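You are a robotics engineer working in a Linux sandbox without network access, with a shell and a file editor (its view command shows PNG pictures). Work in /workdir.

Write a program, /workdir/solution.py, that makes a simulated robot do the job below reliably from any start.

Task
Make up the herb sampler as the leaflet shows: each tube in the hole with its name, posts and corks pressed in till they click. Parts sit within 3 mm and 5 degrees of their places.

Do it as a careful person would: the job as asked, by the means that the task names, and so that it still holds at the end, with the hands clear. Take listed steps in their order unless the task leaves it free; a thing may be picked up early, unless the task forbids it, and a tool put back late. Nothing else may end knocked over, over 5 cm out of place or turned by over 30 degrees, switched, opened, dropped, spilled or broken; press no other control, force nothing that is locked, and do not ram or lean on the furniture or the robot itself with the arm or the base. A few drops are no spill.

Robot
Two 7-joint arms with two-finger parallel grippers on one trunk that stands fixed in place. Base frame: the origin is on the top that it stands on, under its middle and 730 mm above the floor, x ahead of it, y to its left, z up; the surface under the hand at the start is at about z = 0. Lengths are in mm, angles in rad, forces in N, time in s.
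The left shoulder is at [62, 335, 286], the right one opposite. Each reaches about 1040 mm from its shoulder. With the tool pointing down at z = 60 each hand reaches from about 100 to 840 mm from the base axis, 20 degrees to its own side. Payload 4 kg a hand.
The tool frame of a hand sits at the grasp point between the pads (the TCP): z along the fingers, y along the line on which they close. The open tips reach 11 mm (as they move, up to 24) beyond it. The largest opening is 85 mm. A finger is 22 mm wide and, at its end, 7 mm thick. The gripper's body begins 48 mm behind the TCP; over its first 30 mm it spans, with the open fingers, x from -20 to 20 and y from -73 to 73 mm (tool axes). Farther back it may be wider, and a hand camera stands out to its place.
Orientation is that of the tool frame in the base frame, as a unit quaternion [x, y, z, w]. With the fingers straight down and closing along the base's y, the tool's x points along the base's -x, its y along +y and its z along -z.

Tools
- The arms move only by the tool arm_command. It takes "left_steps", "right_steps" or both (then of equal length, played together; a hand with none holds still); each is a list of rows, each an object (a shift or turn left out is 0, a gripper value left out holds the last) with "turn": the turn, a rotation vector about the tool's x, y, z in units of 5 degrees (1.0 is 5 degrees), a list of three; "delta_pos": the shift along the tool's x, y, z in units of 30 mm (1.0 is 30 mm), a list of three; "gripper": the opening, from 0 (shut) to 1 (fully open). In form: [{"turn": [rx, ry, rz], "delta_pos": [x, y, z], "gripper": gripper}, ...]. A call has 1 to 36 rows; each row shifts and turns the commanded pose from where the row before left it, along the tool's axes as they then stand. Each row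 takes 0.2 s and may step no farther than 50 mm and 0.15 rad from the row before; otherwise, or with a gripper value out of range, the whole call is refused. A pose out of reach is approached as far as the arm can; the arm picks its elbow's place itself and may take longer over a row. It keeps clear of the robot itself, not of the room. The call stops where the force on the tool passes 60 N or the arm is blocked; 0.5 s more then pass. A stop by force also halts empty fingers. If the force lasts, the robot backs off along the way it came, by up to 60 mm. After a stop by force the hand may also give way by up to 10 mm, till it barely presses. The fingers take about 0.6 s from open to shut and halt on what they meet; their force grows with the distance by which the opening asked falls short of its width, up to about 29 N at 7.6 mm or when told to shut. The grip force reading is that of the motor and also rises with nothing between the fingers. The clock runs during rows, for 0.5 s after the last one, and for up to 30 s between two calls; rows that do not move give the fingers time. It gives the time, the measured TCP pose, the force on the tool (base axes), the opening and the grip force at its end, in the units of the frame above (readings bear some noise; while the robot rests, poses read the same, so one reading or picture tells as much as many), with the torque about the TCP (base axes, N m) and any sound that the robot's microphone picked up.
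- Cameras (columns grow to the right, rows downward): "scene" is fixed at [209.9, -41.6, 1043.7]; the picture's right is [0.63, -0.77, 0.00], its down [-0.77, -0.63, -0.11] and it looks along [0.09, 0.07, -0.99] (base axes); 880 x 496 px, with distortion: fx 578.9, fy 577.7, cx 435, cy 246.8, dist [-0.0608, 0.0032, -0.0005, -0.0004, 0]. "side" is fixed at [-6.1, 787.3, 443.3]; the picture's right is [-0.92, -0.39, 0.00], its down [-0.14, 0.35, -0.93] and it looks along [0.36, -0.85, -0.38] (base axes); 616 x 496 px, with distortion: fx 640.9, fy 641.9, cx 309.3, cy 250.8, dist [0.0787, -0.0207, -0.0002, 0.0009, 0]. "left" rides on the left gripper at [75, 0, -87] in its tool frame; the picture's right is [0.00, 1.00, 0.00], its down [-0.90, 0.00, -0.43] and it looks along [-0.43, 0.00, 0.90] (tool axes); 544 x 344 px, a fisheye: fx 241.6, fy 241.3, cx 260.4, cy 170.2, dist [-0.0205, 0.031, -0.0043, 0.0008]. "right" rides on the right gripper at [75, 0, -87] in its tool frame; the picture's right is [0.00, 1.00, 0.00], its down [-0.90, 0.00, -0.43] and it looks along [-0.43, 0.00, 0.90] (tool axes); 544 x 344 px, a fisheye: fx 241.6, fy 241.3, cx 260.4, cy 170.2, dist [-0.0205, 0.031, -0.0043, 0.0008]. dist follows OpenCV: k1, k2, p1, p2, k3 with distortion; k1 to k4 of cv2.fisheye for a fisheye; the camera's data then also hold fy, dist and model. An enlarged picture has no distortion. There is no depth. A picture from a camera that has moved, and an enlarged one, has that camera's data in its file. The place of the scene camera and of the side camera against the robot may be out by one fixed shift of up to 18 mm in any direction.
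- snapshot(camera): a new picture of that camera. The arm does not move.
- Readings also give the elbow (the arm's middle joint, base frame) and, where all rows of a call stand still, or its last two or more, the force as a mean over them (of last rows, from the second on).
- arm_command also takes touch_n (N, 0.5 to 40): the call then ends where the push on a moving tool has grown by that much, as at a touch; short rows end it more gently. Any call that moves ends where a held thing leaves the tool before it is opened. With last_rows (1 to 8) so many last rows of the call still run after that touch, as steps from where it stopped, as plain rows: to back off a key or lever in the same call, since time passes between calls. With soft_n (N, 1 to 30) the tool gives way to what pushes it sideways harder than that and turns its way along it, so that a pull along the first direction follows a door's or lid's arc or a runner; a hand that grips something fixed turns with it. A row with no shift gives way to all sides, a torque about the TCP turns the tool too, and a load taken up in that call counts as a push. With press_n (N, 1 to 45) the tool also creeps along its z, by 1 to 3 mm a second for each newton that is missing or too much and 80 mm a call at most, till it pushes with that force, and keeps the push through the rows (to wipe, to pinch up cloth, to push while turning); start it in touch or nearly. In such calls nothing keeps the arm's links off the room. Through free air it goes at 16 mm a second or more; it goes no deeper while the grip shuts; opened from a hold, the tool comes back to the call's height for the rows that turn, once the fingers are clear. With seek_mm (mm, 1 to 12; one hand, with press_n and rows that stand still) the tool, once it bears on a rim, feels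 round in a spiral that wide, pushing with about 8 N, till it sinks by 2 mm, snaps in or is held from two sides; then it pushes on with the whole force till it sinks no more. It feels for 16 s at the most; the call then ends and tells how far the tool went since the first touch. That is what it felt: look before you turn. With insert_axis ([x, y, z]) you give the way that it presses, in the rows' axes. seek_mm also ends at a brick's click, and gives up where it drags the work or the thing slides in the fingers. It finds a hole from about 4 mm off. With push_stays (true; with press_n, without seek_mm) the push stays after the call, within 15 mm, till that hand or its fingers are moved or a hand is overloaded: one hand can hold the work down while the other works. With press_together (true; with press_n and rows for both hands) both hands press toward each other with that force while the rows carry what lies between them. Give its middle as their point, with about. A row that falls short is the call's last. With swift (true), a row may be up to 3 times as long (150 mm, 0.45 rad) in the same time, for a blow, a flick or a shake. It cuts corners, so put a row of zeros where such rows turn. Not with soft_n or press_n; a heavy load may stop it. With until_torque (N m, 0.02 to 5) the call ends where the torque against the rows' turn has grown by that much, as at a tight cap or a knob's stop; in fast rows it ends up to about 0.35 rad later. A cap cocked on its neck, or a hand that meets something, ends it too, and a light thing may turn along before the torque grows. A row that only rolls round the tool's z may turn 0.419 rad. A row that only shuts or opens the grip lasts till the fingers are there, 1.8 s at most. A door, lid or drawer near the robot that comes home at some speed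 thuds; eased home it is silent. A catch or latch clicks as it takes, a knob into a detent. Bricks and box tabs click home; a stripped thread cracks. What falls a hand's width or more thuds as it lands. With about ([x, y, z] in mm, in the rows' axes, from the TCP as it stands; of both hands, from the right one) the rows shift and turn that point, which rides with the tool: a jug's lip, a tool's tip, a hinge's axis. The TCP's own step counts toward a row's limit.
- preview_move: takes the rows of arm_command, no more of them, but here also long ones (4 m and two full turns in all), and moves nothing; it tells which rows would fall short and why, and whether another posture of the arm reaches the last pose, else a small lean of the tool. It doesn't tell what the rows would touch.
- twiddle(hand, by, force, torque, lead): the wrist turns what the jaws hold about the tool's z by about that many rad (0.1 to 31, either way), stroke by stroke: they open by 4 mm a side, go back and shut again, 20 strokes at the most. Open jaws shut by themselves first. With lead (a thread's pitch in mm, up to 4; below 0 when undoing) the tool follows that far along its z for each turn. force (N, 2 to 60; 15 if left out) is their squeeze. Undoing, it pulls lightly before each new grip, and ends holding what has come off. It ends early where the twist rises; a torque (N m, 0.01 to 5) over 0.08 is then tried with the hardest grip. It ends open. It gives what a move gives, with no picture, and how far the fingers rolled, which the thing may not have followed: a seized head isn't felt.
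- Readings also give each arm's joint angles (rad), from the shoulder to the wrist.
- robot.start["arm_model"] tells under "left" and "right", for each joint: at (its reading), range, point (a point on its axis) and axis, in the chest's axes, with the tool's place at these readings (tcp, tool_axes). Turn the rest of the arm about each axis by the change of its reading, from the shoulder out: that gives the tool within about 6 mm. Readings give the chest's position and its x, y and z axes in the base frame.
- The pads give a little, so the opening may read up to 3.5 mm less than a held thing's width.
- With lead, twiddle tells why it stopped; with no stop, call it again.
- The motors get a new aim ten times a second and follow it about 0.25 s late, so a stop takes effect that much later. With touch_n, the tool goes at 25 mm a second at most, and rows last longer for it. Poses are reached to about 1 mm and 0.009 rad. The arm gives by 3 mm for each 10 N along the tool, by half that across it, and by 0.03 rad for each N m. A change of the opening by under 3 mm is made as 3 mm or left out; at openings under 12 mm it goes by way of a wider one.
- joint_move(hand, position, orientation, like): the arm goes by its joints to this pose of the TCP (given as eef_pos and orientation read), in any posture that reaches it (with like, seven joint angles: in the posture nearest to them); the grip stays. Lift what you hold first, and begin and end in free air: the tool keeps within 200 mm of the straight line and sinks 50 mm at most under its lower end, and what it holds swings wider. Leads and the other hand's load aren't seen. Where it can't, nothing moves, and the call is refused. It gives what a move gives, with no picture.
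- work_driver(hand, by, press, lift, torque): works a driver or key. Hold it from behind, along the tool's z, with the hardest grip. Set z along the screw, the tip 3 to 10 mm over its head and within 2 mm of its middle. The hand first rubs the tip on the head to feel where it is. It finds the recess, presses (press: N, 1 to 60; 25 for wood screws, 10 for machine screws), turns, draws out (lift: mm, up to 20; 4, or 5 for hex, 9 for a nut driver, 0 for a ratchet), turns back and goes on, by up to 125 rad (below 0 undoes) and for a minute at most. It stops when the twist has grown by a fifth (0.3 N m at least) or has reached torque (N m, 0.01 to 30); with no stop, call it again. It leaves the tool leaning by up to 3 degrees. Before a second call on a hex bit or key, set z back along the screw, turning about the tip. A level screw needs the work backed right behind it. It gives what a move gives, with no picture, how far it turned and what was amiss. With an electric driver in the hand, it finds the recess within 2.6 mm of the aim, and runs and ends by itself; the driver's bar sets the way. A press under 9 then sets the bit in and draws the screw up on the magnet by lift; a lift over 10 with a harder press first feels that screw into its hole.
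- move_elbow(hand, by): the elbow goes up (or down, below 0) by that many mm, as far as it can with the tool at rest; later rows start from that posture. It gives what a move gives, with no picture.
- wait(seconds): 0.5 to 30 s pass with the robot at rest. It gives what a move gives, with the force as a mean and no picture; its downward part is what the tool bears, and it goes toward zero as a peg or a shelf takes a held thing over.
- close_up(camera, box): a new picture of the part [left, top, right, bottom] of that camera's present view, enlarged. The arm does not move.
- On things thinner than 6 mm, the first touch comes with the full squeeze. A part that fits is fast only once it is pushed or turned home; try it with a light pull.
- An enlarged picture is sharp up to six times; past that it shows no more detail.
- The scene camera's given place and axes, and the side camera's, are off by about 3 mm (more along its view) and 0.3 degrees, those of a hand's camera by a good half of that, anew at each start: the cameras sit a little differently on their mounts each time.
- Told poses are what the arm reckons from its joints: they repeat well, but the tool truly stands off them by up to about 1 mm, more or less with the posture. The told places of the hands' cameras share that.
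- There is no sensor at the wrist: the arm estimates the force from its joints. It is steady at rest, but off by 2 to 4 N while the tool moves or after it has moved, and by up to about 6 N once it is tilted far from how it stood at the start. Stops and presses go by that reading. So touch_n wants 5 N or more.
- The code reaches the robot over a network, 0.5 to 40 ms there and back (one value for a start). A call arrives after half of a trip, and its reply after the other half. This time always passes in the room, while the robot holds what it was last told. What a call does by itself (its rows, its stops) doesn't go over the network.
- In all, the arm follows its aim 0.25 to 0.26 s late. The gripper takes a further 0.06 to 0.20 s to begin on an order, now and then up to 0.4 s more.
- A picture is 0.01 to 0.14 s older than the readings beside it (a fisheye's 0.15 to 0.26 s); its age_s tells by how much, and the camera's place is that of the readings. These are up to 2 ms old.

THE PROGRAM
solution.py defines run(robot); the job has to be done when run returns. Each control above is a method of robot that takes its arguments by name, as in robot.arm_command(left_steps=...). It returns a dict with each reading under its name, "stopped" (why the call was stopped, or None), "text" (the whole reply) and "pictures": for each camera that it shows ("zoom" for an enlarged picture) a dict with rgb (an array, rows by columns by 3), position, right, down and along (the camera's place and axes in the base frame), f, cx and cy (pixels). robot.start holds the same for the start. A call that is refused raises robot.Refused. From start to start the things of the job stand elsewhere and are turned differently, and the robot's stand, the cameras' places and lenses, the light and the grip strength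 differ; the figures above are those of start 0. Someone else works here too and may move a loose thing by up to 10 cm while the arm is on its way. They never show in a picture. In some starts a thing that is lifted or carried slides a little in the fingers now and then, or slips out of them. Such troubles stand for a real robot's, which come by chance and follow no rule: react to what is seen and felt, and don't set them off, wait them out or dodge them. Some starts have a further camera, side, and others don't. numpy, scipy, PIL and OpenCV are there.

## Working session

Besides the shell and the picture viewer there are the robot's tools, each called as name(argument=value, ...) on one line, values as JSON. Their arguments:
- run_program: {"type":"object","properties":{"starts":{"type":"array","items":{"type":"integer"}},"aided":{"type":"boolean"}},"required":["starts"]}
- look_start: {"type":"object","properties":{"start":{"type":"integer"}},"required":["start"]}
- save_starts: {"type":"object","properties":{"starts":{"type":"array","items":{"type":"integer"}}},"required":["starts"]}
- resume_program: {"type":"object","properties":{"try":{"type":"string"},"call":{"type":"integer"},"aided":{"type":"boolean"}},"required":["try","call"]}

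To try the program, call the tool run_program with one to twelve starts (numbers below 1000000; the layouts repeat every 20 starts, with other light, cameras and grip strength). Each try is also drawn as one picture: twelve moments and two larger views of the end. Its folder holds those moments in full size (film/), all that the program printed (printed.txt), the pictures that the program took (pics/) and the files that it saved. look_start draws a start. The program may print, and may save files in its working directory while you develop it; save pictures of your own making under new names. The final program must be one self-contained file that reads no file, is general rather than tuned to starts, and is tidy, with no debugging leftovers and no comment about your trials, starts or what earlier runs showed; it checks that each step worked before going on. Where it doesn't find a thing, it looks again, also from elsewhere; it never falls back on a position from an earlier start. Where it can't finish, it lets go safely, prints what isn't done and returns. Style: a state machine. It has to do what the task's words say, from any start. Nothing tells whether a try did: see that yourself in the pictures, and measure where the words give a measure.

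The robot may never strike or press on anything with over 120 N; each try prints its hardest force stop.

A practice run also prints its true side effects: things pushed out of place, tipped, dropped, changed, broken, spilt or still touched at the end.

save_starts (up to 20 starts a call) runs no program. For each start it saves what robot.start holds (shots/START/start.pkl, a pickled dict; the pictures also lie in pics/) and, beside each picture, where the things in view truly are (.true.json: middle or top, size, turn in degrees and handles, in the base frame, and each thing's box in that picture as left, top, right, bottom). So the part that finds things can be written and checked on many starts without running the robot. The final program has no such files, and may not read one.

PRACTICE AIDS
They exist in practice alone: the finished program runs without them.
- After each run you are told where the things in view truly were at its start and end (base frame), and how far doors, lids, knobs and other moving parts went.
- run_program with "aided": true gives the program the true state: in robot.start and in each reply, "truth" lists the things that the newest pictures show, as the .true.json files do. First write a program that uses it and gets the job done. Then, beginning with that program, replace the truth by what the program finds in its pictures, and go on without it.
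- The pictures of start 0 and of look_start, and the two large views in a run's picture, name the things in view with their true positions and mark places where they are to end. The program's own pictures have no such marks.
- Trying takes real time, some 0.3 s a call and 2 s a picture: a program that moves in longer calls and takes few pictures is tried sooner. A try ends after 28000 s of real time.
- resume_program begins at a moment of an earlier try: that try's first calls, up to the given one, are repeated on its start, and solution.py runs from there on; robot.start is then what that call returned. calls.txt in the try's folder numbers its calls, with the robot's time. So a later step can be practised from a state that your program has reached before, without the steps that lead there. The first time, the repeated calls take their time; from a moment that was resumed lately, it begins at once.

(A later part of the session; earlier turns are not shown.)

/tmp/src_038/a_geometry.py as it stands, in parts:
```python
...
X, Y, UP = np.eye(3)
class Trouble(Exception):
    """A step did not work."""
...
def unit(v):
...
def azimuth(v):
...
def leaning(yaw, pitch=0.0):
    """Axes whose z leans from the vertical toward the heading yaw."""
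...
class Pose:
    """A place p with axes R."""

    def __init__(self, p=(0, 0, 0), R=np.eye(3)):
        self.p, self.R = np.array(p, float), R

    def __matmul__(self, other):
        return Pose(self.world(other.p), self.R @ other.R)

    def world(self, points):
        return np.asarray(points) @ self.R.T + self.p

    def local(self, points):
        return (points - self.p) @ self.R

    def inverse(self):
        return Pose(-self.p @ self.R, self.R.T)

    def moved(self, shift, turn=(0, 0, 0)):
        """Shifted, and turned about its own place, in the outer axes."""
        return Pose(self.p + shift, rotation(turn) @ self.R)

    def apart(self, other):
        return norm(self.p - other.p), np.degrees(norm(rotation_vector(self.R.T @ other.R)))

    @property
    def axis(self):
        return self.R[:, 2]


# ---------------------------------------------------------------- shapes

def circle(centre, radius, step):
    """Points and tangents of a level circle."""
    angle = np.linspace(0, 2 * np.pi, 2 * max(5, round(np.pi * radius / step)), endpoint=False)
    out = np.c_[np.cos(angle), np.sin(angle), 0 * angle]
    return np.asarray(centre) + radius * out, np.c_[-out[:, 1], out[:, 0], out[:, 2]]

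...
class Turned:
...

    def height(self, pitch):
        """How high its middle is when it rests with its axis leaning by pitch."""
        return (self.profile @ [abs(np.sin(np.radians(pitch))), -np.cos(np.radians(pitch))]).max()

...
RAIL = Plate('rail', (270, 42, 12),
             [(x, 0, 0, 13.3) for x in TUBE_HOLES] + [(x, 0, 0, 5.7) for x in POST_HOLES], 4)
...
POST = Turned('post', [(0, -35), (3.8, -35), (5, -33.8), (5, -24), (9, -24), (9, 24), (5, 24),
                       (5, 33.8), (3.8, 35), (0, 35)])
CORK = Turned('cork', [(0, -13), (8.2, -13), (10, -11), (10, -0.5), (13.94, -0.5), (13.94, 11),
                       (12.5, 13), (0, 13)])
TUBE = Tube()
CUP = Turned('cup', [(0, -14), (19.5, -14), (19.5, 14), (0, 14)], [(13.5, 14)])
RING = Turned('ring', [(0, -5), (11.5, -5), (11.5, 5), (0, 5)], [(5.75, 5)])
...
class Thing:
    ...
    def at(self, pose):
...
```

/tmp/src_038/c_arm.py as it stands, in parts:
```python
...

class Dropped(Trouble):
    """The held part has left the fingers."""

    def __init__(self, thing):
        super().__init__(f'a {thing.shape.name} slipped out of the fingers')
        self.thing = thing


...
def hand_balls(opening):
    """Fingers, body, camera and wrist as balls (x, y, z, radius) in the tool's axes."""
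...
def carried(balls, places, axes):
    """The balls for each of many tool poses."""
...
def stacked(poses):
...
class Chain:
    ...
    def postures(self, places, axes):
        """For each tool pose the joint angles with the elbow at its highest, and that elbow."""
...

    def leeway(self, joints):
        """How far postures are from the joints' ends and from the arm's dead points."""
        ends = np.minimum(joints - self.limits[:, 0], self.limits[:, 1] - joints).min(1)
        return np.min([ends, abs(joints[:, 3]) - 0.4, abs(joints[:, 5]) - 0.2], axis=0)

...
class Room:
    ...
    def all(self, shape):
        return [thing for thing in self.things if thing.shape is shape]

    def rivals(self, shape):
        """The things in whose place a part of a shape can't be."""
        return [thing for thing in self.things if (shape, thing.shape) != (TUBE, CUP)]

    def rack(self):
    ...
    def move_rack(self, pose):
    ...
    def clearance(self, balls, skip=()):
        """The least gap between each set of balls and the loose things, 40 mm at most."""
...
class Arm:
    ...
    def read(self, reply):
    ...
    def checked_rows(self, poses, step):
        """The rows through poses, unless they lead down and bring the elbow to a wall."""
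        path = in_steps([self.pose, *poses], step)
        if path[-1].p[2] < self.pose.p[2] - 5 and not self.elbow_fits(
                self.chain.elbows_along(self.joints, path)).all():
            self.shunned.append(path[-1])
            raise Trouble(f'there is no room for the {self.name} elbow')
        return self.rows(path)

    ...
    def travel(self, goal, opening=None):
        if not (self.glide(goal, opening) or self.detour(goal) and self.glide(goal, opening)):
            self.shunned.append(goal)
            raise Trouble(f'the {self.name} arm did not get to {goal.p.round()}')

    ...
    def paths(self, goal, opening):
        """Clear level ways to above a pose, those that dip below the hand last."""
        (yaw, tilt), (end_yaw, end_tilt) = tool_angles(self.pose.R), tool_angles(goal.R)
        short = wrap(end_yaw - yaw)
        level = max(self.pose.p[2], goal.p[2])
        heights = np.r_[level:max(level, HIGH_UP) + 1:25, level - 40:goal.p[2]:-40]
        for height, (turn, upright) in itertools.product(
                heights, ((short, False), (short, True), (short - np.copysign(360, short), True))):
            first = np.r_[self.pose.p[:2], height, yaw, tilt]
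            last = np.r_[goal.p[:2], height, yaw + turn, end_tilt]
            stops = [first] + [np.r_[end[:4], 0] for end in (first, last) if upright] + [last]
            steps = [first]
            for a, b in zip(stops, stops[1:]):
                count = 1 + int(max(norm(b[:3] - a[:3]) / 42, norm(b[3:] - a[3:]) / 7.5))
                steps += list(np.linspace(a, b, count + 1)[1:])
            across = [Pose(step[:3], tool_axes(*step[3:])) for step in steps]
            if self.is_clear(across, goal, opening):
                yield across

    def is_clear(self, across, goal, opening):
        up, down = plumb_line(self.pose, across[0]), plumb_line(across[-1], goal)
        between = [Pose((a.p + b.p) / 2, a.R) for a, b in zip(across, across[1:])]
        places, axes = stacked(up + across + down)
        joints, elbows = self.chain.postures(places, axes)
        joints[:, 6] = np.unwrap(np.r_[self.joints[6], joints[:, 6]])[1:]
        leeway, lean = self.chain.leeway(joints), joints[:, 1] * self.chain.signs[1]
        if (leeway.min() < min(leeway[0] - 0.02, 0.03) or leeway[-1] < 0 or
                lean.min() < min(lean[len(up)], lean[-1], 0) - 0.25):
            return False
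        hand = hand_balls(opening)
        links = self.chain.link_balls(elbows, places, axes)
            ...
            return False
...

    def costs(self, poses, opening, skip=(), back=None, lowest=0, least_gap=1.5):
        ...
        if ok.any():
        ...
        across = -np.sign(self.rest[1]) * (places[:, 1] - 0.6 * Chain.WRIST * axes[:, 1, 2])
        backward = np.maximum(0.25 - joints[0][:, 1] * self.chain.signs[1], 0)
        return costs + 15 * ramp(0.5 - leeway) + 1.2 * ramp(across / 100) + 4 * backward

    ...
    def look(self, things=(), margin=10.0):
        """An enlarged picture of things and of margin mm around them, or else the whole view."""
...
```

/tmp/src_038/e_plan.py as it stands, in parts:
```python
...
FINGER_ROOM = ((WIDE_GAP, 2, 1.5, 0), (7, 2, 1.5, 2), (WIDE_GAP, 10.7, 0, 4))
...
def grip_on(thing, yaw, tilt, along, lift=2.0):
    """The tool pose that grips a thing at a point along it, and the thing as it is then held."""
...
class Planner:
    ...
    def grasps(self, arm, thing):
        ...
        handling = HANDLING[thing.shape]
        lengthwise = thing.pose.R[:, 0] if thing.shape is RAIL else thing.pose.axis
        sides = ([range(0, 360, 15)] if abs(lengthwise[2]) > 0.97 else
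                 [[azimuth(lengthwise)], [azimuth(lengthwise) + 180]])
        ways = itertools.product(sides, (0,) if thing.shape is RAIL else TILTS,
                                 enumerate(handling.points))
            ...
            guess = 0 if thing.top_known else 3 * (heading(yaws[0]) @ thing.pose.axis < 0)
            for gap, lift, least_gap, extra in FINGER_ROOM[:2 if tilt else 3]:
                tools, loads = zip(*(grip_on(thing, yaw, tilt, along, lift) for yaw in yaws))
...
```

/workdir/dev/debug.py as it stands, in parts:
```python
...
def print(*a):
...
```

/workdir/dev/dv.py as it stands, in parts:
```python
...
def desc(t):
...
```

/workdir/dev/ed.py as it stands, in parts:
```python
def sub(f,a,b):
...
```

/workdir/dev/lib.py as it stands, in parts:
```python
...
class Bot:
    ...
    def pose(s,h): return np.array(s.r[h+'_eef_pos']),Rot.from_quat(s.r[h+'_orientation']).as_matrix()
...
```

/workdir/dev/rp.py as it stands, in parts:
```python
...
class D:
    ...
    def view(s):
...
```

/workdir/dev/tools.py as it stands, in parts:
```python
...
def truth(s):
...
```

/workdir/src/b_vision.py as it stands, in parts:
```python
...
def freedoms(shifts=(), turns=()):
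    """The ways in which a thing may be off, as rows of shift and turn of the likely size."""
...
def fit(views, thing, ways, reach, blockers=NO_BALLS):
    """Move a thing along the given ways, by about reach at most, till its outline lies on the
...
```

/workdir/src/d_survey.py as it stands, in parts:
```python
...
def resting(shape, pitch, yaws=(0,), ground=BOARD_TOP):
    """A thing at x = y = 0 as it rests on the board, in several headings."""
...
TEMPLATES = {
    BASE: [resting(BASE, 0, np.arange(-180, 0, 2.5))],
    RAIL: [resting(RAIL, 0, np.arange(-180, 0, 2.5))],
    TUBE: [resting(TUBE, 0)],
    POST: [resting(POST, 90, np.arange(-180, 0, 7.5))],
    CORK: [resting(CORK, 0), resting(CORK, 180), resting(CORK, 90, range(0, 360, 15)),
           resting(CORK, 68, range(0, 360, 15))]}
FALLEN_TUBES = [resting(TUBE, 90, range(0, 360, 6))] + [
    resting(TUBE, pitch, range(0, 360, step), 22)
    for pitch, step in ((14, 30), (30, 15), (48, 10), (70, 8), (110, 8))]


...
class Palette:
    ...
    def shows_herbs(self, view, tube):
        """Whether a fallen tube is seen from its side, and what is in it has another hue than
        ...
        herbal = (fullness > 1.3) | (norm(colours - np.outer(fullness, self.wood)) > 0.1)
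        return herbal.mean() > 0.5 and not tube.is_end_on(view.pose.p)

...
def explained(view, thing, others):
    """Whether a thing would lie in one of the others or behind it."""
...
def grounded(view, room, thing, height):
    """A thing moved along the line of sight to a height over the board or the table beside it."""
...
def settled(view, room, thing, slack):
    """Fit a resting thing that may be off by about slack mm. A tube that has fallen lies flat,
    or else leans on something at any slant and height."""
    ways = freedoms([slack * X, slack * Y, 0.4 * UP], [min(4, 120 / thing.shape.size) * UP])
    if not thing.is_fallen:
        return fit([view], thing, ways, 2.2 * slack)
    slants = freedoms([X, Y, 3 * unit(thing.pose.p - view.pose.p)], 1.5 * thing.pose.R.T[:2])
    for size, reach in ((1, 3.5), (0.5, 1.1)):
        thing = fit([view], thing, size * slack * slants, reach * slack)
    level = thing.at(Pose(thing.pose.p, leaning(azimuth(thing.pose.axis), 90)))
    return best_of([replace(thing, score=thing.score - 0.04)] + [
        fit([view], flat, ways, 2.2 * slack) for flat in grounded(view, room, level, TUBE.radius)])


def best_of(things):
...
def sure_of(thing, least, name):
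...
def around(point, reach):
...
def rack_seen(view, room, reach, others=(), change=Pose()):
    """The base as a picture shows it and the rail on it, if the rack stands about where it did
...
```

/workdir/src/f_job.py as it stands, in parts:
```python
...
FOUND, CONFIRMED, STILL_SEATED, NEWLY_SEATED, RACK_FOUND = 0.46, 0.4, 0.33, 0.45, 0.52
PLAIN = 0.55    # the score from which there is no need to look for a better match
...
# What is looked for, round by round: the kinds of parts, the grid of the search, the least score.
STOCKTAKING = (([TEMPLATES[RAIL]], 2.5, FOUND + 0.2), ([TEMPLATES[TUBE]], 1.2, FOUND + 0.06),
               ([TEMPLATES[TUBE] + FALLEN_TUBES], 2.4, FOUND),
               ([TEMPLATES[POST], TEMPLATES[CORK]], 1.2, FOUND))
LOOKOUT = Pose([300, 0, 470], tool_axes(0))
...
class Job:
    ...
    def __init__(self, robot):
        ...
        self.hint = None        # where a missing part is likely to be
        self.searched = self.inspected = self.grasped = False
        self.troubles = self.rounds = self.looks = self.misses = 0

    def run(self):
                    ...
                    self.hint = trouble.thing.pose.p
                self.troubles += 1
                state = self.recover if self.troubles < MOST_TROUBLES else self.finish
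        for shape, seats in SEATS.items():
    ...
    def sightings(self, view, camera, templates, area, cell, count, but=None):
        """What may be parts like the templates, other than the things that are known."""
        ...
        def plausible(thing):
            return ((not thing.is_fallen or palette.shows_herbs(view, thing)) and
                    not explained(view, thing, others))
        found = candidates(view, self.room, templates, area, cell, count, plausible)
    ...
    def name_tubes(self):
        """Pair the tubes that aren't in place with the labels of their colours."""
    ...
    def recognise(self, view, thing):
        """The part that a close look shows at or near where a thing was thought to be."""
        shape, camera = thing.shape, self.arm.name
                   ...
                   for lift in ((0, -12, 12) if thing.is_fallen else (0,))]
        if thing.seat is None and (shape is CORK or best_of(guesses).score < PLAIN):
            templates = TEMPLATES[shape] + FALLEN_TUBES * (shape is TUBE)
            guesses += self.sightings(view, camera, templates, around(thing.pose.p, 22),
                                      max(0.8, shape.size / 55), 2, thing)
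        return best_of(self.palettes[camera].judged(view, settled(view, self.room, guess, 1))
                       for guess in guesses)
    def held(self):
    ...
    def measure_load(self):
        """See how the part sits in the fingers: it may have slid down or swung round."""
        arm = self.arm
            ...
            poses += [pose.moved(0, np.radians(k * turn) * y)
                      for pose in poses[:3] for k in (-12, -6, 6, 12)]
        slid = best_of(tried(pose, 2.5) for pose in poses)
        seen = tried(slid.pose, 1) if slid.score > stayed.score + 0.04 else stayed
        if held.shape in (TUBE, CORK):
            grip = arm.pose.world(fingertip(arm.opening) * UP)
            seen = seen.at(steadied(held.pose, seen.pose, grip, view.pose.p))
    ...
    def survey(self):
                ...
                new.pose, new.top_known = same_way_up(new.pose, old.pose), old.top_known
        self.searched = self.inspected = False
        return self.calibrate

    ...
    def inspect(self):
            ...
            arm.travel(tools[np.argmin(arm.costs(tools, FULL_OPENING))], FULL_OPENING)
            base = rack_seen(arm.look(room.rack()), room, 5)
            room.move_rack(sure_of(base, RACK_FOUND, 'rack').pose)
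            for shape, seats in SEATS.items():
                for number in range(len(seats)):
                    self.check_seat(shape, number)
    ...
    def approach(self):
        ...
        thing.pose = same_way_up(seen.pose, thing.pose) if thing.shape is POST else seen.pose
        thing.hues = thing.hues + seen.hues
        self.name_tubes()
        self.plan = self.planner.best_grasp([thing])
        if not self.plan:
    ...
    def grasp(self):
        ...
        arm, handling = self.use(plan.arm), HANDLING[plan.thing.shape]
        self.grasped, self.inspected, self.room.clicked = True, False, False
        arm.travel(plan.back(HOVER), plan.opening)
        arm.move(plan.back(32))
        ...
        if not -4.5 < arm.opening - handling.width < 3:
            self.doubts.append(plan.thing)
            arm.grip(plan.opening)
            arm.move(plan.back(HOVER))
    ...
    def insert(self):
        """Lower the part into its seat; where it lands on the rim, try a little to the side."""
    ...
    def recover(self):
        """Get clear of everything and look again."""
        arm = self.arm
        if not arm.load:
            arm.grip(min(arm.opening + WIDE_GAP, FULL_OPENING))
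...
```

View /workdir/pics/a.png

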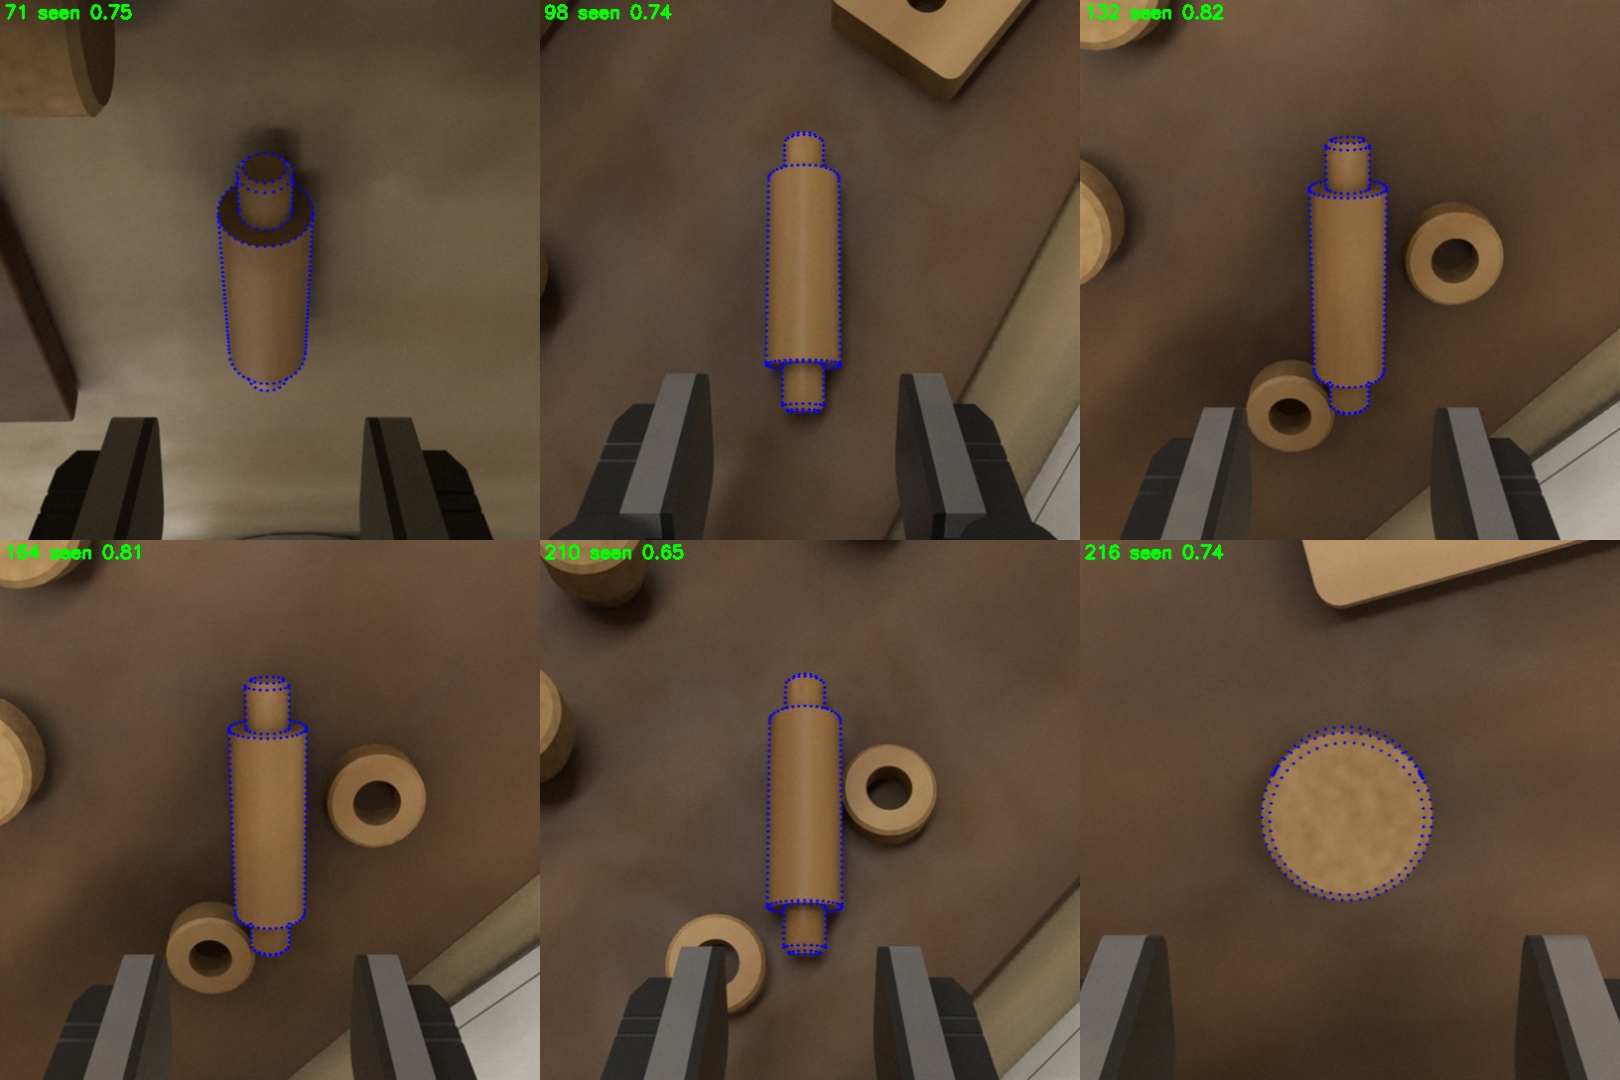

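```bash
cd /workdir; python3 - <<'EOF'
import sys; sys.path.insert(0,'/workdir/dev')
from tools import truth
for t in truth(13):
    if 'post' in t['name'] or 'board' in t['name']: print(t['name'],t['centre'],t['yaw'])
EOF
for r in runs/*_start*; do s=${r##*start}; if [ $((s%20)) = 13 ] && [ -f $r/log.txt ]; then echo $r; grep "plan.*post" $r/log.txt | head -8 | cut -c1-130; fi; done 2>/dev/null | tail -50
```

```text
rack post [386.0, -132.0, 19.0] -136.0
rack post [267.0, -323.0, 9.0] 89.0
sampler board [330.0, 90.0, 19.0] -90.0
runs/029_start113
    plan 6.3 right [ 285.4 -324.5   26.9] (-0,45) open 32 post [ 267.9 -324.4    9. ] tilt 90.0 az 180 sc 0.73 herb None
    plan 5.9 right [ 283.8 -322.7   26.9] (-1,45) open 32 post [ 266.4 -322.5    9. ] tilt 90.0 az 179 sc 0.73 herb None
    plan 17.0 right [283.9 -36.4  66.8] (-30,45) open 32 post [269.3 -28.   56. ] tilt 180.0 az -90 sc 0.59 herb None
    plan 16.9 right [283.7 -34.8  66. ] (-30,45) open 32 post [269.2 -26.4  55.2] tilt 180.0 az -90 sc 0.59 herb None
    plan 2.8 right [418.9 -44.9  36.9] (-60,45) open 32 post [410.2 -29.7  19. ] tilt 90.0 az -60 sc 0.68 herb None
    plan 2.6 right [416.7 -44.8  37.1] (-60,45) open 32 post [407.9 -29.7  19.2] tilt 90.0 az -60 sc 0.68 herb None
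    plan 23.8 left [ 389.7 -135.6   37.9] (-226,38) open 25 post [ 386.9 -132.7   19. ] tilt 90.0 az -46 sc 0.75 herb None
    plan 5.1 right [ 401.3 -149.1   37.9] (-46,38) open 32 post [ 384.8 -131.8   19. ] tilt 90.0 az -46 sc 0.75 herb None
runs/033_start213
    plan 20.3 right [ 264.9 -324.6   28.2] (-180,-15) open 32 post [ 266.7 -324.6    9. ] tilt 90.0 az -180 sc 0.53 herb None
    plan 20.2 right [ 263.  -323.    28.6] (-181,-15) open 32 post [ 264.8 -323.1    9.3] tilt 90.0 az 179 sc 0.53 herb None
    plan 2.7 right [408.1 -25.6  37.9] (-60,38) open 32 post [400.1 -11.8  19. ] tilt 90.0 az -60 sc 0.66 herb None
    plan 2.6 right [414.1 -20.6  36.7] (-60,38) open 32 post [406.1  -6.7  17.8] tilt 90.0 az -60 sc 0.66 herb None
    plan 26.3 right [ 390.2 -138.5   44.9] (-47,0) open 32 post [ 386.1 -134.2   19. ] tilt 90.0 az -47 sc 0.66 herb None
    plan 5.5 right [ 401.4 -150.5   37.7] (-46,38) open 32 post [ 384.8 -133.2   18.8] tilt 90.0 az -46 sc 0.66 herb None
    plan 5.6 right [ 400.6 -150.2   37.4] (-46,38) open 32 post [ 384.1 -132.9   18.5] tilt 90.0 az -46 sc 0.66 herb None
    plan 21.5 left [284.6 204.1  66.8] (-195,-45) open 32 post [268.4 208.4  56. ] tilt 180.0 az -90 sc 0.60 herb None
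runs/037_start313
    plan 20.8 right [ 264.7 -323.2   28. ] (-180,-15) open 32 post [ 266.5 -323.3    8.8] tilt 90.0 az 180 sc 0.64 herb None
    plan 20.6 right [ 263.8 -323.3   28.4] (-181,-15) open 32 post [ 265.6 -323.3    9.2] tilt 90.0 az 179 sc 0.64 herb None
    plan 2.7 right [408.4 -24.4  37.9] (-60,38) open 32 post [400.4 -10.6  19. ] tilt 90.0 az -60 sc 0.71 herb None
    plan 2.6 right [406.3 -24.6  37.2] (-60,38) open 32 post [398.3 -10.8  18.3] tilt 90.0 az -60 sc 0.71 herb None
    plan 26.6 right [ 389.9 -137.5   44.8] (-47,0) open 32 post [ 385.7 -133.1   18.9] tilt 90.0 az -47 sc 0.59 herb None
    plan 5.9 right [ 401.8 -149.9   37.5] (-46,38) open 32 post [ 385.2 -132.6   18.7] tilt 90.0 az -46 sc 0.59 herb None
    plan 5.6 right [ 401.6 -149.6   36.8] (-46,38) open 32 post [ 385.  -132.2   18. ] tilt 90.0 az -46 sc 0.59 herb None
    plan 21.5 left [285.6 203.4  67. ] (-195,-45) open 32 post [269.4 207.8  56.2] tilt 180.0 az -90 sc 0.64 herb None
runs/044_start633
    plan 22.3 right [ 266.5 -322.3   28.3] (-181,-30) open 32 post [ 264.4 -322.3    8.8] tilt 90.0 az 179 sc 0.66 herb None
    plan 22.1 right [ 268.1 -323.1   28.5] (-181,-30) open 32 post [ 266. -323.    9.] tilt 90.0 az 179 sc 0.66 herb None
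    plan 2.8 right [408.5 -24.1  37.9] (-60,38) open 32 post [400.5 -10.2  19. ] tilt 90.0 az -60 sc 0.68 herb None
    plan 2.6 right [407.7 -23.8  36.9] (-60,38) open 32 post [399.8 -10.   18.1] tilt 90.0 az -60 sc 0.68 herb None
    plan 26.7 right [ 389.3 -137.4   44.7] (-47,0) open 32 post [ 385.1 -133.1   18.8] tilt 90.0 az -47 sc 0.68 herb None
    plan 26.6 right [ 389.6 -136.9   44.6] (-46,0) open 32 post [ 385.4 -132.6   18.7] tilt 90.0 az -46 sc 0.68 herb None
    plan 26.7 right [ 388.8 -137.3   44.8] (-46,0) open 32 post [ 384.7 -133.    18.8] tilt 90.0 az -46 sc 0.52 herb None
    plan 26.7 right [ 389.7 -136.9   44.4] (-46,0) open 32 post [ 385.5 -132.6   18.5] tilt 90.0 az -46 sc 0.52 herb None
```

```bash
cd /workdir; cat > dev/wedge.py <<'EOF'
exec(open('/workdir/dev/rp.py').read())
for f in ('d007_seen','d013_seen'):
    d=D(f'/workdir/runs/044_start633/{f}.pkl'); t=d.room.things[d.d['index']]; t.pose=d.result.pose; print(desc(t),[r.pose.p for r in d.room.all(RING)])
    yaw=azimuth(t.pose.axis)
    for y in (yaw,yaw+180):
      for gap in (14,7):
        print('yaw',round(y),'gap',gap); al=range(-28,29,4); print('    ',' '.join('%5d'%a for a in al))
        for tilt in (0,15,30,38,45,52):
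            row=[]
            for a in al:
                tool,load=grip_on(t,y,tilt,a); 
                b=np.hstack([carried(hand_balls(18+gap),*stacked([tool@Pose(-k*UP)])) for k in (0,5,10,24)])
                row.append(d.room.clearance(b,[t])[0])
            print('%4d'%tilt,' '.join('%5.1f'%g for g in row))
EOF
python3 dev/wedge.py
```

```text
post [ 385.43 -132.57   18.68] tilt 90.0 az -46.3 sc 0.68 [array([ 399.49, -110.52,   15.  ]), array([ 399.16, -170.52,   15.  ])]
yaw -46 gap 14
       -28   -24   -20   -16   -12    -8    -4     0     4     8    12    16    20    24    28
   0  -0.5  -4.0  -7.1  -8.5  -8.5  -8.5  -8.5  -8.5  -8.5  -6.8  -3.6  -2.2  -6.0  -8.5  -8.5
  15  -0.3  -3.1  -6.0  -8.0  -8.0  -7.1  -5.8  -5.8  -4.2  -3.6  -3.6  -1.9  -4.6  -8.0  -8.0
  30   0.0  -3.2  -4.5  -7.4  -7.7  -7.7  -5.7  -3.5  -3.5  -1.7   0.8  -1.4  -3.4  -6.5  -7.7
  38   0.3  -2.6  -3.7  -6.6  -7.7  -7.7  -6.6  -3.4  -2.4  -1.8   1.6  -1.3  -3.7  -5.3  -7.7
  45  -0.1  -2.9  -4.2  -5.8  -7.7  -7.7  -7.3  -4.3  -1.7  -1.5   1.4  -1.0  -3.8  -4.3  -7.7
  52  -0.6  -2.4  -4.7  -4.9  -7.8  -7.8  -7.8  -5.2  -1.8  -1.0   0.7  -1.6  -3.8  -4.7  -6.9
yaw -46 gap 7
       -28   -24   -20   -16   -12    -8    -4     0     4     8    12    16    20    24    28
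   0   1.3  -1.8  -4.2  -5.5  -5.2  -5.4  -5.3  -5.3  -5.5  -4.0  -1.5  -2.6  -6.6  -8.0  -8.0
  15   1.4  -1.6  -3.6  -5.2  -5.5  -5.1  -5.6  -4.4  -4.1  -4.1  -2.2  -2.2  -4.9  -8.5  -8.5
  30   1.7  -1.2  -3.6  -4.4  -5.6  -5.1  -3.9  -3.9  -2.9  -0.0   0.5  -1.8  -3.8  -6.8  -8.1
  38   1.6  -1.0  -3.2  -4.1  -5.3  -5.5  -4.0  -2.8  -2.8  -0.4   1.5  -1.5  -4.1  -5.6  -8.1
  45   1.2  -0.8  -3.4  -4.5  -5.0  -5.6  -4.6  -2.3  -2.1  -0.5   1.1  -1.0  -3.9  -4.5  -8.1
  52   0.7  -1.5  -3.0  -4.5  -5.1  -5.6  -5.0  -3.1  -1.4  -0.4   0.5  -1.9  -4.1  -5.1  -7.2
yaw 134 gap 14
       -28   -24   -20   -16   -12    -8    -4     0     4     8    12    16    20    24    28
   0  -8.5  -8.5  -6.0  -2.2  -3.6  -6.8  -8.5  -8.5  -8.5  -8.5  -8.5  -8.5  -7.1  -4.0  -0.5
  15  -5.8  -3.6  -3.6  -3.1  -3.1  -5.7  -8.0  -8.0  -7.4  -5.8  -5.8  -4.6  -3.6  -3.6  -1.3
  30  -3.5  -3.5  -0.1   0.4  -2.8  -4.1  -7.1  -7.7  -7.7  -6.0  -3.5  -3.5  -2.1   0.8   1.2
  38  -2.4  -2.4  -0.4   0.7  -2.4  -3.7  -6.3  -7.7  -7.7  -6.9  -3.8  -2.4  -2.1   1.1   3.1
  45  -2.9  -1.7  -0.4   0.2  -2.5  -4.2  -5.4  -7.7  -7.7  -7.6  -4.7  -1.7  -1.6  -2.8  -5.6
  52  -4.0  -1.1  -0.3  -0.3  -2.0  -4.4  -4.7  -7.5  -7.8  -9.6 -12.0 -14.1 -16.2 -18.9 -21.3
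yaw 134 gap 7
       -28   -24   -20   -16   -12    -8    -4     0     4     8    12    16    20    24    28
   0  -8.0  -8.0  -6.6  -2.6  -1.5  -4.0  -5.5  -5.3  -5.3  -5.4  -5.2  -5.5  -4.2  -1.8   1.3
  15  -6.3  -4.1  -4.1  -3.6  -1.2  -3.6  -5.0  -5.6  -4.9  -5.6  -4.6  -4.1  -4.1  -2.5   0.4
  30  -3.9  -3.9  -0.7   0.4  -0.9  -3.3  -4.1  -5.5  -5.3  -3.9  -3.9  -3.2  -0.4   0.4   1.8
  38  -2.8  -2.8  -1.2   1.8  -0.7  -3.0  -4.1  -5.2  -5.5  -4.2  -2.8  -2.8  -0.8   2.4   3.4
  45  -3.7  -2.1  -1.2   1.5  -0.6  -3.1  -4.5  -4.8  -5.6  -4.8  -2.6  -2.1  -0.8  -2.8  -5.6
  52  -4.9  -1.4  -1.0   1.0  -1.2  -2.7  -4.3  -5.1  -7.1  -9.6 -12.0 -14.1 -16.2 -18.9 -21.3
post [ 388.68 -128.44   17.5 ] tilt 90.0 az -46.0 sc 0.46 [array([ 399.49, -110.52,   15.  ]), array([ 399.16, -170.52,   15.  ])]
yaw -46 gap 14
       -28   -24   -20   -16   -12    -8    -4     0     4     8    12    16    20    24    28
   0  -0.9  -4.9  -7.3  -7.3  -7.3  -7.3  -7.3  -7.3  -7.3  -7.3  -6.1  -2.1  -5.7  -7.3  -7.3
  15  -1.0  -4.3  -7.4  -7.8  -7.8  -7.8  -7.0  -7.0  -6.8  -4.8  -4.8  -3.0  -4.3  -7.8  -7.8
  30  -0.6  -3.9  -5.4  -8.1  -8.1  -8.1  -8.1  -4.6  -4.6  -3.9  -0.4  -1.5  -4.6  -6.2  -8.1
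  38  -0.7  -3.7  -4.9  -8.1  -8.1  -8.1  -8.1  -5.8  -3.6  -3.6  -0.5  -1.1  -4.1  -5.0  -8.1
  45  -1.3  -3.7  -5.4  -7.1  -8.1  -8.1  -8.1  -6.9  -2.9  -2.9  -0.8  -1.8  -4.3  -5.4  -7.8
  52  -1.8  -3.0  -5.8  -5.9  -8.0  -8.0  -8.0  -8.0  -4.0  -2.3  -1.0  -3.5  -6.1  -8.0  -8.7
yaw -46 gap 7
       -28   -24   -20   -16   -12    -8    -4     0     4     8    12    16    20    24    28
   0  -0.3  -4.0  -6.8  -6.8  -6.8  -6.8  -6.8  -6.8  -6.8  -6.8  -5.2  -1.4  -4.3  -6.8  -6.8
  15  -0.3  -3.7  -6.2  -7.3  -7.3  -7.5  -7.5  -7.5  -5.9  -5.3  -5.3  -2.4  -4.0  -6.2  -7.3
  30  -0.0  -3.6  -5.0  -7.7  -7.7  -7.7  -7.5  -5.1  -5.1  -3.4  -0.8  -0.7  -3.7  -5.0  -7.6
  38  -0.5  -3.1  -5.3  -6.7  -7.7  -7.7  -7.7  -5.2  -4.0  -4.0  -0.2  -0.8  -3.4  -5.3  -6.7
  45  -0.8  -2.6  -5.3  -5.7  -7.7  -7.7  -7.7  -6.2  -3.2  -3.2  -0.6  -1.2  -2.9  -5.4  -5.8
  52  -1.4  -3.2  -5.3  -6.2  -7.7  -7.7  -7.7  -7.2  -3.7  -2.6  -0.9  -3.5  -6.1  -8.0  -8.7
yaw 134 gap 14
       -28   -24   -20   -16   -12    -8    -4     0     4     8    12    16    20    24    28
   0  -7.3  -7.3  -5.7  -2.1  -6.1  -7.3  -7.3  -7.3  -7.3  -7.3  -7.3  -7.3  -7.3  -4.9  -0.9
  15  -6.4  -4.8  -4.8  -2.7  -4.6  -7.8  -7.8  -7.8  -7.8  -7.0  -7.0  -5.6  -4.8  -4.8  -1.8
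  30  -4.6  -3.6  -0.4  -1.8  -4.6  -6.6  -8.1  -8.1  -8.1  -7.3  -4.6  -4.6  -2.7  -0.4  -0.1
  38  -3.6  -3.6  -0.2  -1.4  -4.5  -5.4  -8.1  -8.1  -8.1  -8.1  -4.5  -3.6  -3.2   0.7   1.8
  45  -2.9  -2.9  -0.5  -1.8  -4.3  -5.4  -8.1  -8.1  -8.1  -8.1  -5.7  -2.9  -2.9  -2.6  -5.3
  52  -3.7  -2.3  -0.7  -2.7  -4.3  -5.9  -7.1  -8.0  -8.0  -9.2 -11.5 -13.6 -15.5 -18.1 -20.4
yaw 134 gap 7
       -28   -24   -20   -16   -12    -8    -4     0     4     8    12    16    20    24    28
   0  -6.8  -6.8  -4.3  -1.4  -5.2  -6.8  -6.8  -6.8  -6.8  -6.8  -6.8  -6.8  -6.8  -4.0  -0.3
  15  -5.3  -5.3  -5.2  -1.7  -4.8  -7.2  -7.3  -7.3  -7.5  -7.5  -7.5  -5.3  -5.3  -5.0  -1.3
  30  -5.1  -2.7  -0.8  -1.0  -4.0  -5.4  -7.7  -7.7  -7.7  -6.5  -5.1  -5.1  -2.3  -0.8  -0.3
  38  -4.0  -3.2   0.4  -1.2  -4.1  -5.3  -7.7  -7.7  -7.7  -7.6  -4.0  -4.0  -2.8   1.0   1.6
  45  -3.2  -3.2   0.0  -1.7  -3.7  -5.7  -6.8  -7.7  -7.7  -7.7  -5.1  -3.2  -3.2  -2.6  -5.3
  52  -2.9  -2.6  -0.3  -2.2  -3.2  -5.7  -6.2  -7.7  -7.7  -9.2 -11.5 -13.6 -15.5 -18.1 -20.4
```

```bash
cd /workdir; for r in runs/03[2-9]_* runs/04[0-4]_*; do sed 's/^[0-9]* //; s/\[.*\]//' $r/printed.txt | sort -u | sed "s|$| @${r#runs/}|"; done | awk -F' @' '{n[$1]++; w[$1]=w[$1]" "$2} END{for(k in n) print n[k], k, ":", substr(w[k],1,150)}' | sed 's/_start/-/g' | sort -rn | grep -v INJECT | head -40
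```

```text
20 carry: a tube slipped out of the fingers :  034-43 034-54 035-43 035-54 035-59 038-61 038-62 038-63 038-64 038-66 038-72 038-77 039_s
15 carry: a cork slipped out of the fingers :  032-116 034-43 034-54 035-43 035-54 035-59 039-60 039-62 039-65 039-66 039-67 040-402 040
11 approach: the post is not where it was :  032-117 033-208 034-43 037-314 038-60 038-62 041-412 043-542 043-612 043-633 044-612
8 carry: a post slipped out of the fingers :  034-43 034-54 035-43 035-54 035-59 039-65 041-418 043-677
7 grasp: the fingers did not get hold of the post :  038-60 039-62 040-401 041-413 043-612 043-633 044-633
7 approach: the left arm did not get to  :  033-201 036-301 036-305 038-61 040-401 043-521 044-521
6 approach: the cork is not where it was :  035-54 035-59 037-312 039-60 040-405 043-633
6 Not done: 5 of 5 corks not in place. :  036-305 038-60 038-66 043-565 043-612 043-633
5 choose: there is no way to grasp a tube :  035-54 038-62 038-66 038-77 039-67
5 approach: the tube is not where it was :  035-54 035-59 038-62 038-63 039-67
5 Not done: 5 of 5 tubes not in place. :  036-305 038-60 043-565 043-612 043-633
5 Not done: 1 of 1 rails not in place. :  035-54 036-305 038-60 043-612 043-633
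4 choose: there is no way to grasp a post :  036-305 038-60 043-633 044-633
4 carry: the left arm did not get to  :  037-312 040-405 041-412 043-612
4 carry: a rail slipped out of the fingers :  035-43 035-59 040-402 042-68
4 Not done: 1 of 5 tubes not in place. :  035-59 038-62 038-66 039-67
4 Not done: 1 of 2 posts not in place. :  036-305 038-60 043-612 043-633
3 grasp: the fingers did not get hold of the cork :  033-213 037-313 040-408
2 set_up: the board is not in sight :  038-63 038-66
2 inspect: the rack is not where it was :  035-54 035-59
2 Not done: 1 of 5 corks not in place. :  038-62 039-67
1 survey: a post slipped out of the fingers :  043-612
1 set_down: a post slipped out of the fingers :  043-542
1 inspect: the rack is not in sight :  043-565
1 grasp: the fingers met something on the way to the rail :  044-565
1 grasp: the fingers met something on the way to the cork :  037-311
1 grasp: the fingers did not get hold of the tube :  038-62
1 choose: there is no way to grasp a cork :  038-72
1 approach: the right arm did not get to  :  036-305
1 approach: the rail is not where it was :  035-54
1 approach: the left arm stopped: stopped in row 6 (left hand): the force on the tool passed :  036-305
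1 Not done: 4 of 5 corks not in place. :  035-59
1 Not done: 3 of 5 tubes not in place. :  035-54
1 Not done: 3 of 5 corks not in place. :  035-54
1 CRASH error("OpenCV(4.12.0) /io/opencv/modules/imgproc/src/imgwarp.cpp:1713: error: (-215: :  039-68
```

```bash
cd /workdir; cp -r src dev/src_041; cat > /tmp/e1.py <<'EOF'
import sys; sys.path.insert(0,'/workdir/dev')
from ed import sub
# geometry
sub('a_geometry.py','''    def height(self, pitch):
        return self.top
''','''    def height(self, pitch):
        return self.half @ abs(leaning(0, pitch)[2])
''')
sub('a_geometry.py','''    @property
    def is_fallen(self):
        return self.shape is TUBE and self.pose.axis[2] < 0.999

    def is_end_on(self, eye):
        """Whether it is a fallen tube seen from its end, where it looks like any round thing."""
        return self.is_fallen and abs(unit(self.pose.local(eye))[2]) > 0.94
''','''    @property
    def lengthwise(self):
        return self.pose.R[:, 0] if self.shape is RAIL else self.pose.axis

    @property
    def is_fallen(self):
        return self.shape in (TUBE, RAIL) and self.pose.axis[2] < 0.999

    def is_end_on(self, eye):
        """Whether it has fallen and is seen from its end, where a tube is just a round thing."""
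        return self.is_fallen and abs(unit(eye - self.pose.p) @ self.lengthwise) > 0.94
''')
# arm
sub('c_arm.py','''class Dropped(Trouble):''','''class NoWay(Trouble):
    """An arm can't get where it was sent; nothing has been touched."""


class Dropped(Trouble):''')
sub('c_arm.py',"raise Trouble(f'there is no room for the {self.name} elbow')","raise NoWay(f'there is no room for the {self.name} elbow')")
sub('c_arm.py',"raise Trouble(f'the {self.name} arm did not get to {goal.p.round()}')","raise NoWay(f'the {self.name} arm did not get to {goal.p.round()}')")
sub('c_arm.py','''        return [thing for thing in self.things if (shape, thing.shape) != (TUBE, CUP)]''',
'''        return [thing for thing in self.things
                if (shape, thing.shape) not in ((TUBE, CUP), (RAIL, POST))]''')
sub('c_arm.py','''        """Clear level ways to above a pose, those that dip below the hand last."""''',
'''        """Clear level ways to above a pose. Those on which the upper arm leans back come last:
        it then passes the shoulder's dead point."""''')
sub('c_arm.py','''        for height, (turn, upright) in itertools.product(
                heights, ((short, False)''','''        worse = []
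        for height, (turn, upright) in itertools.product(
                heights, ((short, False)''')
sub('c_arm.py','''            if self.is_clear(across, goal, opening):
                yield across

    def is_clear(self, across, goal, opening):
        up, down''','''            if self.is_clear(across, goal, opening):
                leans = self.chain.lean(self.chain.postures(*stacked([self.pose, *across, goal]))[0])
                if leans.min() > min(leans[0], leans[-1], 0.08) - 0.03:
                    yield across
                else:
                    worse.append(across)
        yield from worse

    def is_clear(self, across, goal, opening):
        up, down''')
sub('c_arm.py',"leeway, lean = self.chain.leeway(joints), joints[:, 1] * self.chain.signs[1]","leeway, lean = self.chain.leeway(joints), self.chain.lean(joints)")
sub('c_arm.py',"backward = np.maximum(0.25 - joints[0][:, 1] * self.chain.signs[1], 0)","backward = np.maximum(0.25 - self.chain.lean(joints[0]), 0)")
sub('c_arm.py','''    def leeway(self, joints):''','''    def lean(self, joints):
        """How far the upper arm leans toward the hand in postures."""
        return joints[:, 1] * self.signs[1]

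    def leeway(self, joints):''')
# survey
sub('d_survey.py','''FALLEN_TUBES = [resting(TUBE, 90, range(0, 360, 6))] + [
    resting(TUBE, pitch, range(0, 360, step), 22)
    for pitch, step in ((14, 30), (30, 15), (48, 10), (70, 8), (110, 8))]
''','''FALLEN = {
    RAIL: [resting(RAIL, pitch, np.arange(0, 360, 2.5), ground)
           for pitch, ground in ((3, 26), (10, 22), (17, 16))],
    TUBE: [resting(TUBE, 90, range(0, 360, 6))] + [
        resting(TUBE, pitch, range(0, 360, step), 22)
        for pitch, step in ((14, 30), (30, 15), (48, 10), (70, 8), (110, 8))]}
''')
sub('d_survey.py','''    """Fit a resting thing that may be off by about slack mm. A tube that has fallen lies flat,
    or else leans on something at any slant and height."""
    ways = freedoms([slack * X, slack * Y, 0.4 * UP], [min(4, 120 / thing.shape.size) * UP])
    if not thing.is_fallen:
        return fit([view], thing, ways, 2.2 * slack)
    slants = freedoms([X, Y, 3 * unit(thing.pose.p - view.pose.p)], 1.5 * thing.pose.R.T[:2])
    for size, reach in ((1, 3.5), (0.5, 1.1)):
        thing = fit([view], thing, size * slack * slants, reach * slack)
    level = thing.at(Pose(thing.pose.p, leaning(azimuth(thing.pose.axis), 90)))
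    return best_of([replace(thing, score=thing.score - 0.04)] + [
        fit([view], flat, ways, 2.2 * slack) for flat in grounded(view, room, level, TUBE.radius)])
''','''    """Fit a resting thing that may be off by about slack mm. One that has fallen lies flat, or
    else leans on something at any slant and height."""
    shape = thing.shape
    ways = freedoms([slack * X, slack * Y, 0.4 * UP], [min(4, 120 / shape.size) * UP])
    if not thing.is_fallen:
        return fit([view], thing, ways, 2.2 * slack)
    pitch, turns = (90, [1.5 * X, 1.5 * Y]) if shape is TUBE else (0, [1.5 * X, Y, 0.4 * UP])
    slants = freedoms([X, Y, 3 * unit(thing.pose.p - view.pose.p)], turns @ thing.pose.R.T)
    for size, reach in ((1, 3.5), (0.5, 1.1)):
        thing = fit([view], thing, size * slack * slants, reach * slack)
    level = thing.at(Pose(thing.pose.p, leaning(azimuth(thing.lengthwise), pitch)))
    return best_of([replace(thing, score=thing.score - 0.04)] + [
        fit([view], flat, ways, 2.2 * slack)
        for flat in grounded(view, room, level, shape.height(pitch))])
''')
sub('d_survey.py','''        return herbal.mean() > 0.5 and not tube.is_end_on(view.pose.p)''','''        return herbal.mean() > 0.5 and not tube.is_end_on(view.pose.p)''')
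# plan
sub('e_plan.py','''        lengthwise = thing.pose.R[:, 0] if thing.shape is RAIL else thing.pose.axis
        sides = ([range(0, 360, 15)] if abs(lengthwise[2]) > 0.97 else
                 [[azimuth(lengthwise)], [azimuth(lengthwise) + 180]])
''','''        sides = ([range(0, 360, 15)] if abs(thing.lengthwise[2]) > 0.97 else
                 [[azimuth(thing.lengthwise)], [azimuth(thing.lengthwise) + 180]])
''')
sub('e_plan.py','''            for gap, lift, least_gap, extra in FINGER_ROOM[:2 if tilt else 3]:''',
'''            too_low = tilt or thing.shape in (POST, RAIL)
            for gap, lift, least_gap, extra in FINGER_ROOM[:2 if too_low else 3]:''')
# job
sub('f_job.py','''STOCKTAKING = (([TEMPLATES[RAIL]], 2.5, FOUND + 0.2), ([TEMPLATES[TUBE]], 1.2, FOUND + 0.06),
               ([TEMPLATES[TUBE] + FALLEN_TUBES], 2.4, FOUND),
''','''STOCKTAKING = (([TEMPLATES[RAIL]], 2.5, FOUND + 0.2), ([FALLEN[RAIL]], 2.5, FOUND + 0.1),
               ([TEMPLATES[TUBE]], 1.2, FOUND + 0.06),
               ([TEMPLATES[TUBE] + FALLEN[TUBE]], 2.4, FOUND),
''')
sub('f_job.py','''            return ((not thing.is_fallen or palette.shows_herbs(view, thing)) and
                    not explained(view, thing, others))''','''            empty = shape is TUBE and thing.is_fallen and not palette.shows_herbs(view, thing)
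            return not empty and not explained(view, thing, others)''')
sub('f_job.py','''        """The part that a close look shows at or near where a thing was thought to be."""''',
'''        """The part that a close look shows at or near where a thing was thought to be. A cork
        also matches fairly well the wrong way up, and the rail a hole or two aside."""''')
sub('f_job.py','''        if thing.seat is None and (shape is CORK or best_of(guesses).score < PLAIN):
            templates = TEMPLATES[shape] + FALLEN_TUBES * (shape is TUBE)
            guesses += self.sightings(view, camera, templates, around(thing.pose.p, 22),
                                      max(0.8, shape.size / 55), 2, thing)
''','''        weak = best_of(guesses).score < PLAIN
        if thing.seat is None and (weak or shape in (CORK, RAIL)):
            templates = TEMPLATES[shape] + FALLEN.get(shape, []) * bool(weak)
            area = around(thing.pose.p, 100 if shape is RAIL else 22)
            guesses += self.sightings(view, camera, templates, area, max(0.8, shape.size / 55), 2,
                                      thing)
''')
sub('f_job.py','''        """See how the part sits in the fingers: it may have slid down or swung round."""''',
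'''        """See how the part sits in the fingers: it may have slid down or swung round, or have
        been gripped elsewhere along its length than was planned."""''')
sub('f_job.py','''                      for pose in poses[:3] for k in (-12, -6, 6, 12)]
''','''                      for pose in poses[:3] for k in (-12, -6, 6, 12)]
        if stayed.score < FOUND or held.shape is RAIL:
            poses += [held.pose.moved(sign * shift * held.lengthwise)
                      for shift in np.arange(7, 0.75 * held.shape.size, 7) for sign in (-1, 1)]
''')
sub('f_job.py','''            base = rack_seen(arm.look(room.rack()), room, 5)
            room.move_rack(sure_of(base, RACK_FOUND, 'rack').pose)
''','''            base = rack_seen(arm.look(room.rack()), room, 5)
            if base.score > RACK_FOUND or not self.surveyed:    # else something lies on it
                room.move_rack(sure_of(base, RACK_FOUND, 'rack').pose)
''')
sub('f_job.py','''        self.searched = self.inspected = self.grasped = False
        self.troubles''','''        self.surveyed = self.searched = self.inspected = self.grasped = False
        self.trouble = None
        self.troubles''')
sub('f_job.py','''        self.searched = self.inspected = False
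        return self.calibrate''','''        self.surveyed, self.searched, self.inspected = True, False, False
        return self.calibrate''')
sub('f_job.py','''        self.grasped, self.inspected, self.room.clicked = True, False, False
''','''        self.grasped, self.surveyed, self.inspected, self.room.clicked = True, False, False, False
''')
sub('f_job.py','''                self.troubles += 1
''','''                self.trouble, self.troubles = trouble, self.troubles + 1
''')
sub('f_job.py','''        """Get clear of everything and look again."""
        arm = self.arm
''','''        """Get clear of everything and look again, unless a part only needs another way."""
        arm = self.arm
        if arm.load and isinstance(self.trouble, NoWay) and self.misses < 7:
            self.misses += 2
            return self.choose
''')
sub('f_job.py','''        thing.hues = thing.hues + seen.hues
        self.name_tubes()
        self.plan =''','''        thing.score, thing.hues = seen.score, thing.hues + seen.hues
        self.name_tubes()
        self.plan =''')
sub('f_job.py','''            self.doubts.append(plan.thing)
''','''            self.doubts += [plan.thing] * bool(plan.thing.score < PLAIN)
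''')
EOF
python3 /tmp/e1.py; grep -n FALLEN_TUBES src/*.py dev/*.py | head
```

```text
dev/final_041.py:1039:FALLEN_TUBES = [resting(TUBE, 90, range(0, 360, 6))] + [
dev/final_041.py:1439:               ([TEMPLATES[TUBE] + FALLEN_TUBES], 2.4, FOUND),
dev/final_041.py:1568:            templates = TEMPLATES[shape] + FALLEN_TUBES * (shape is TUBE)
```

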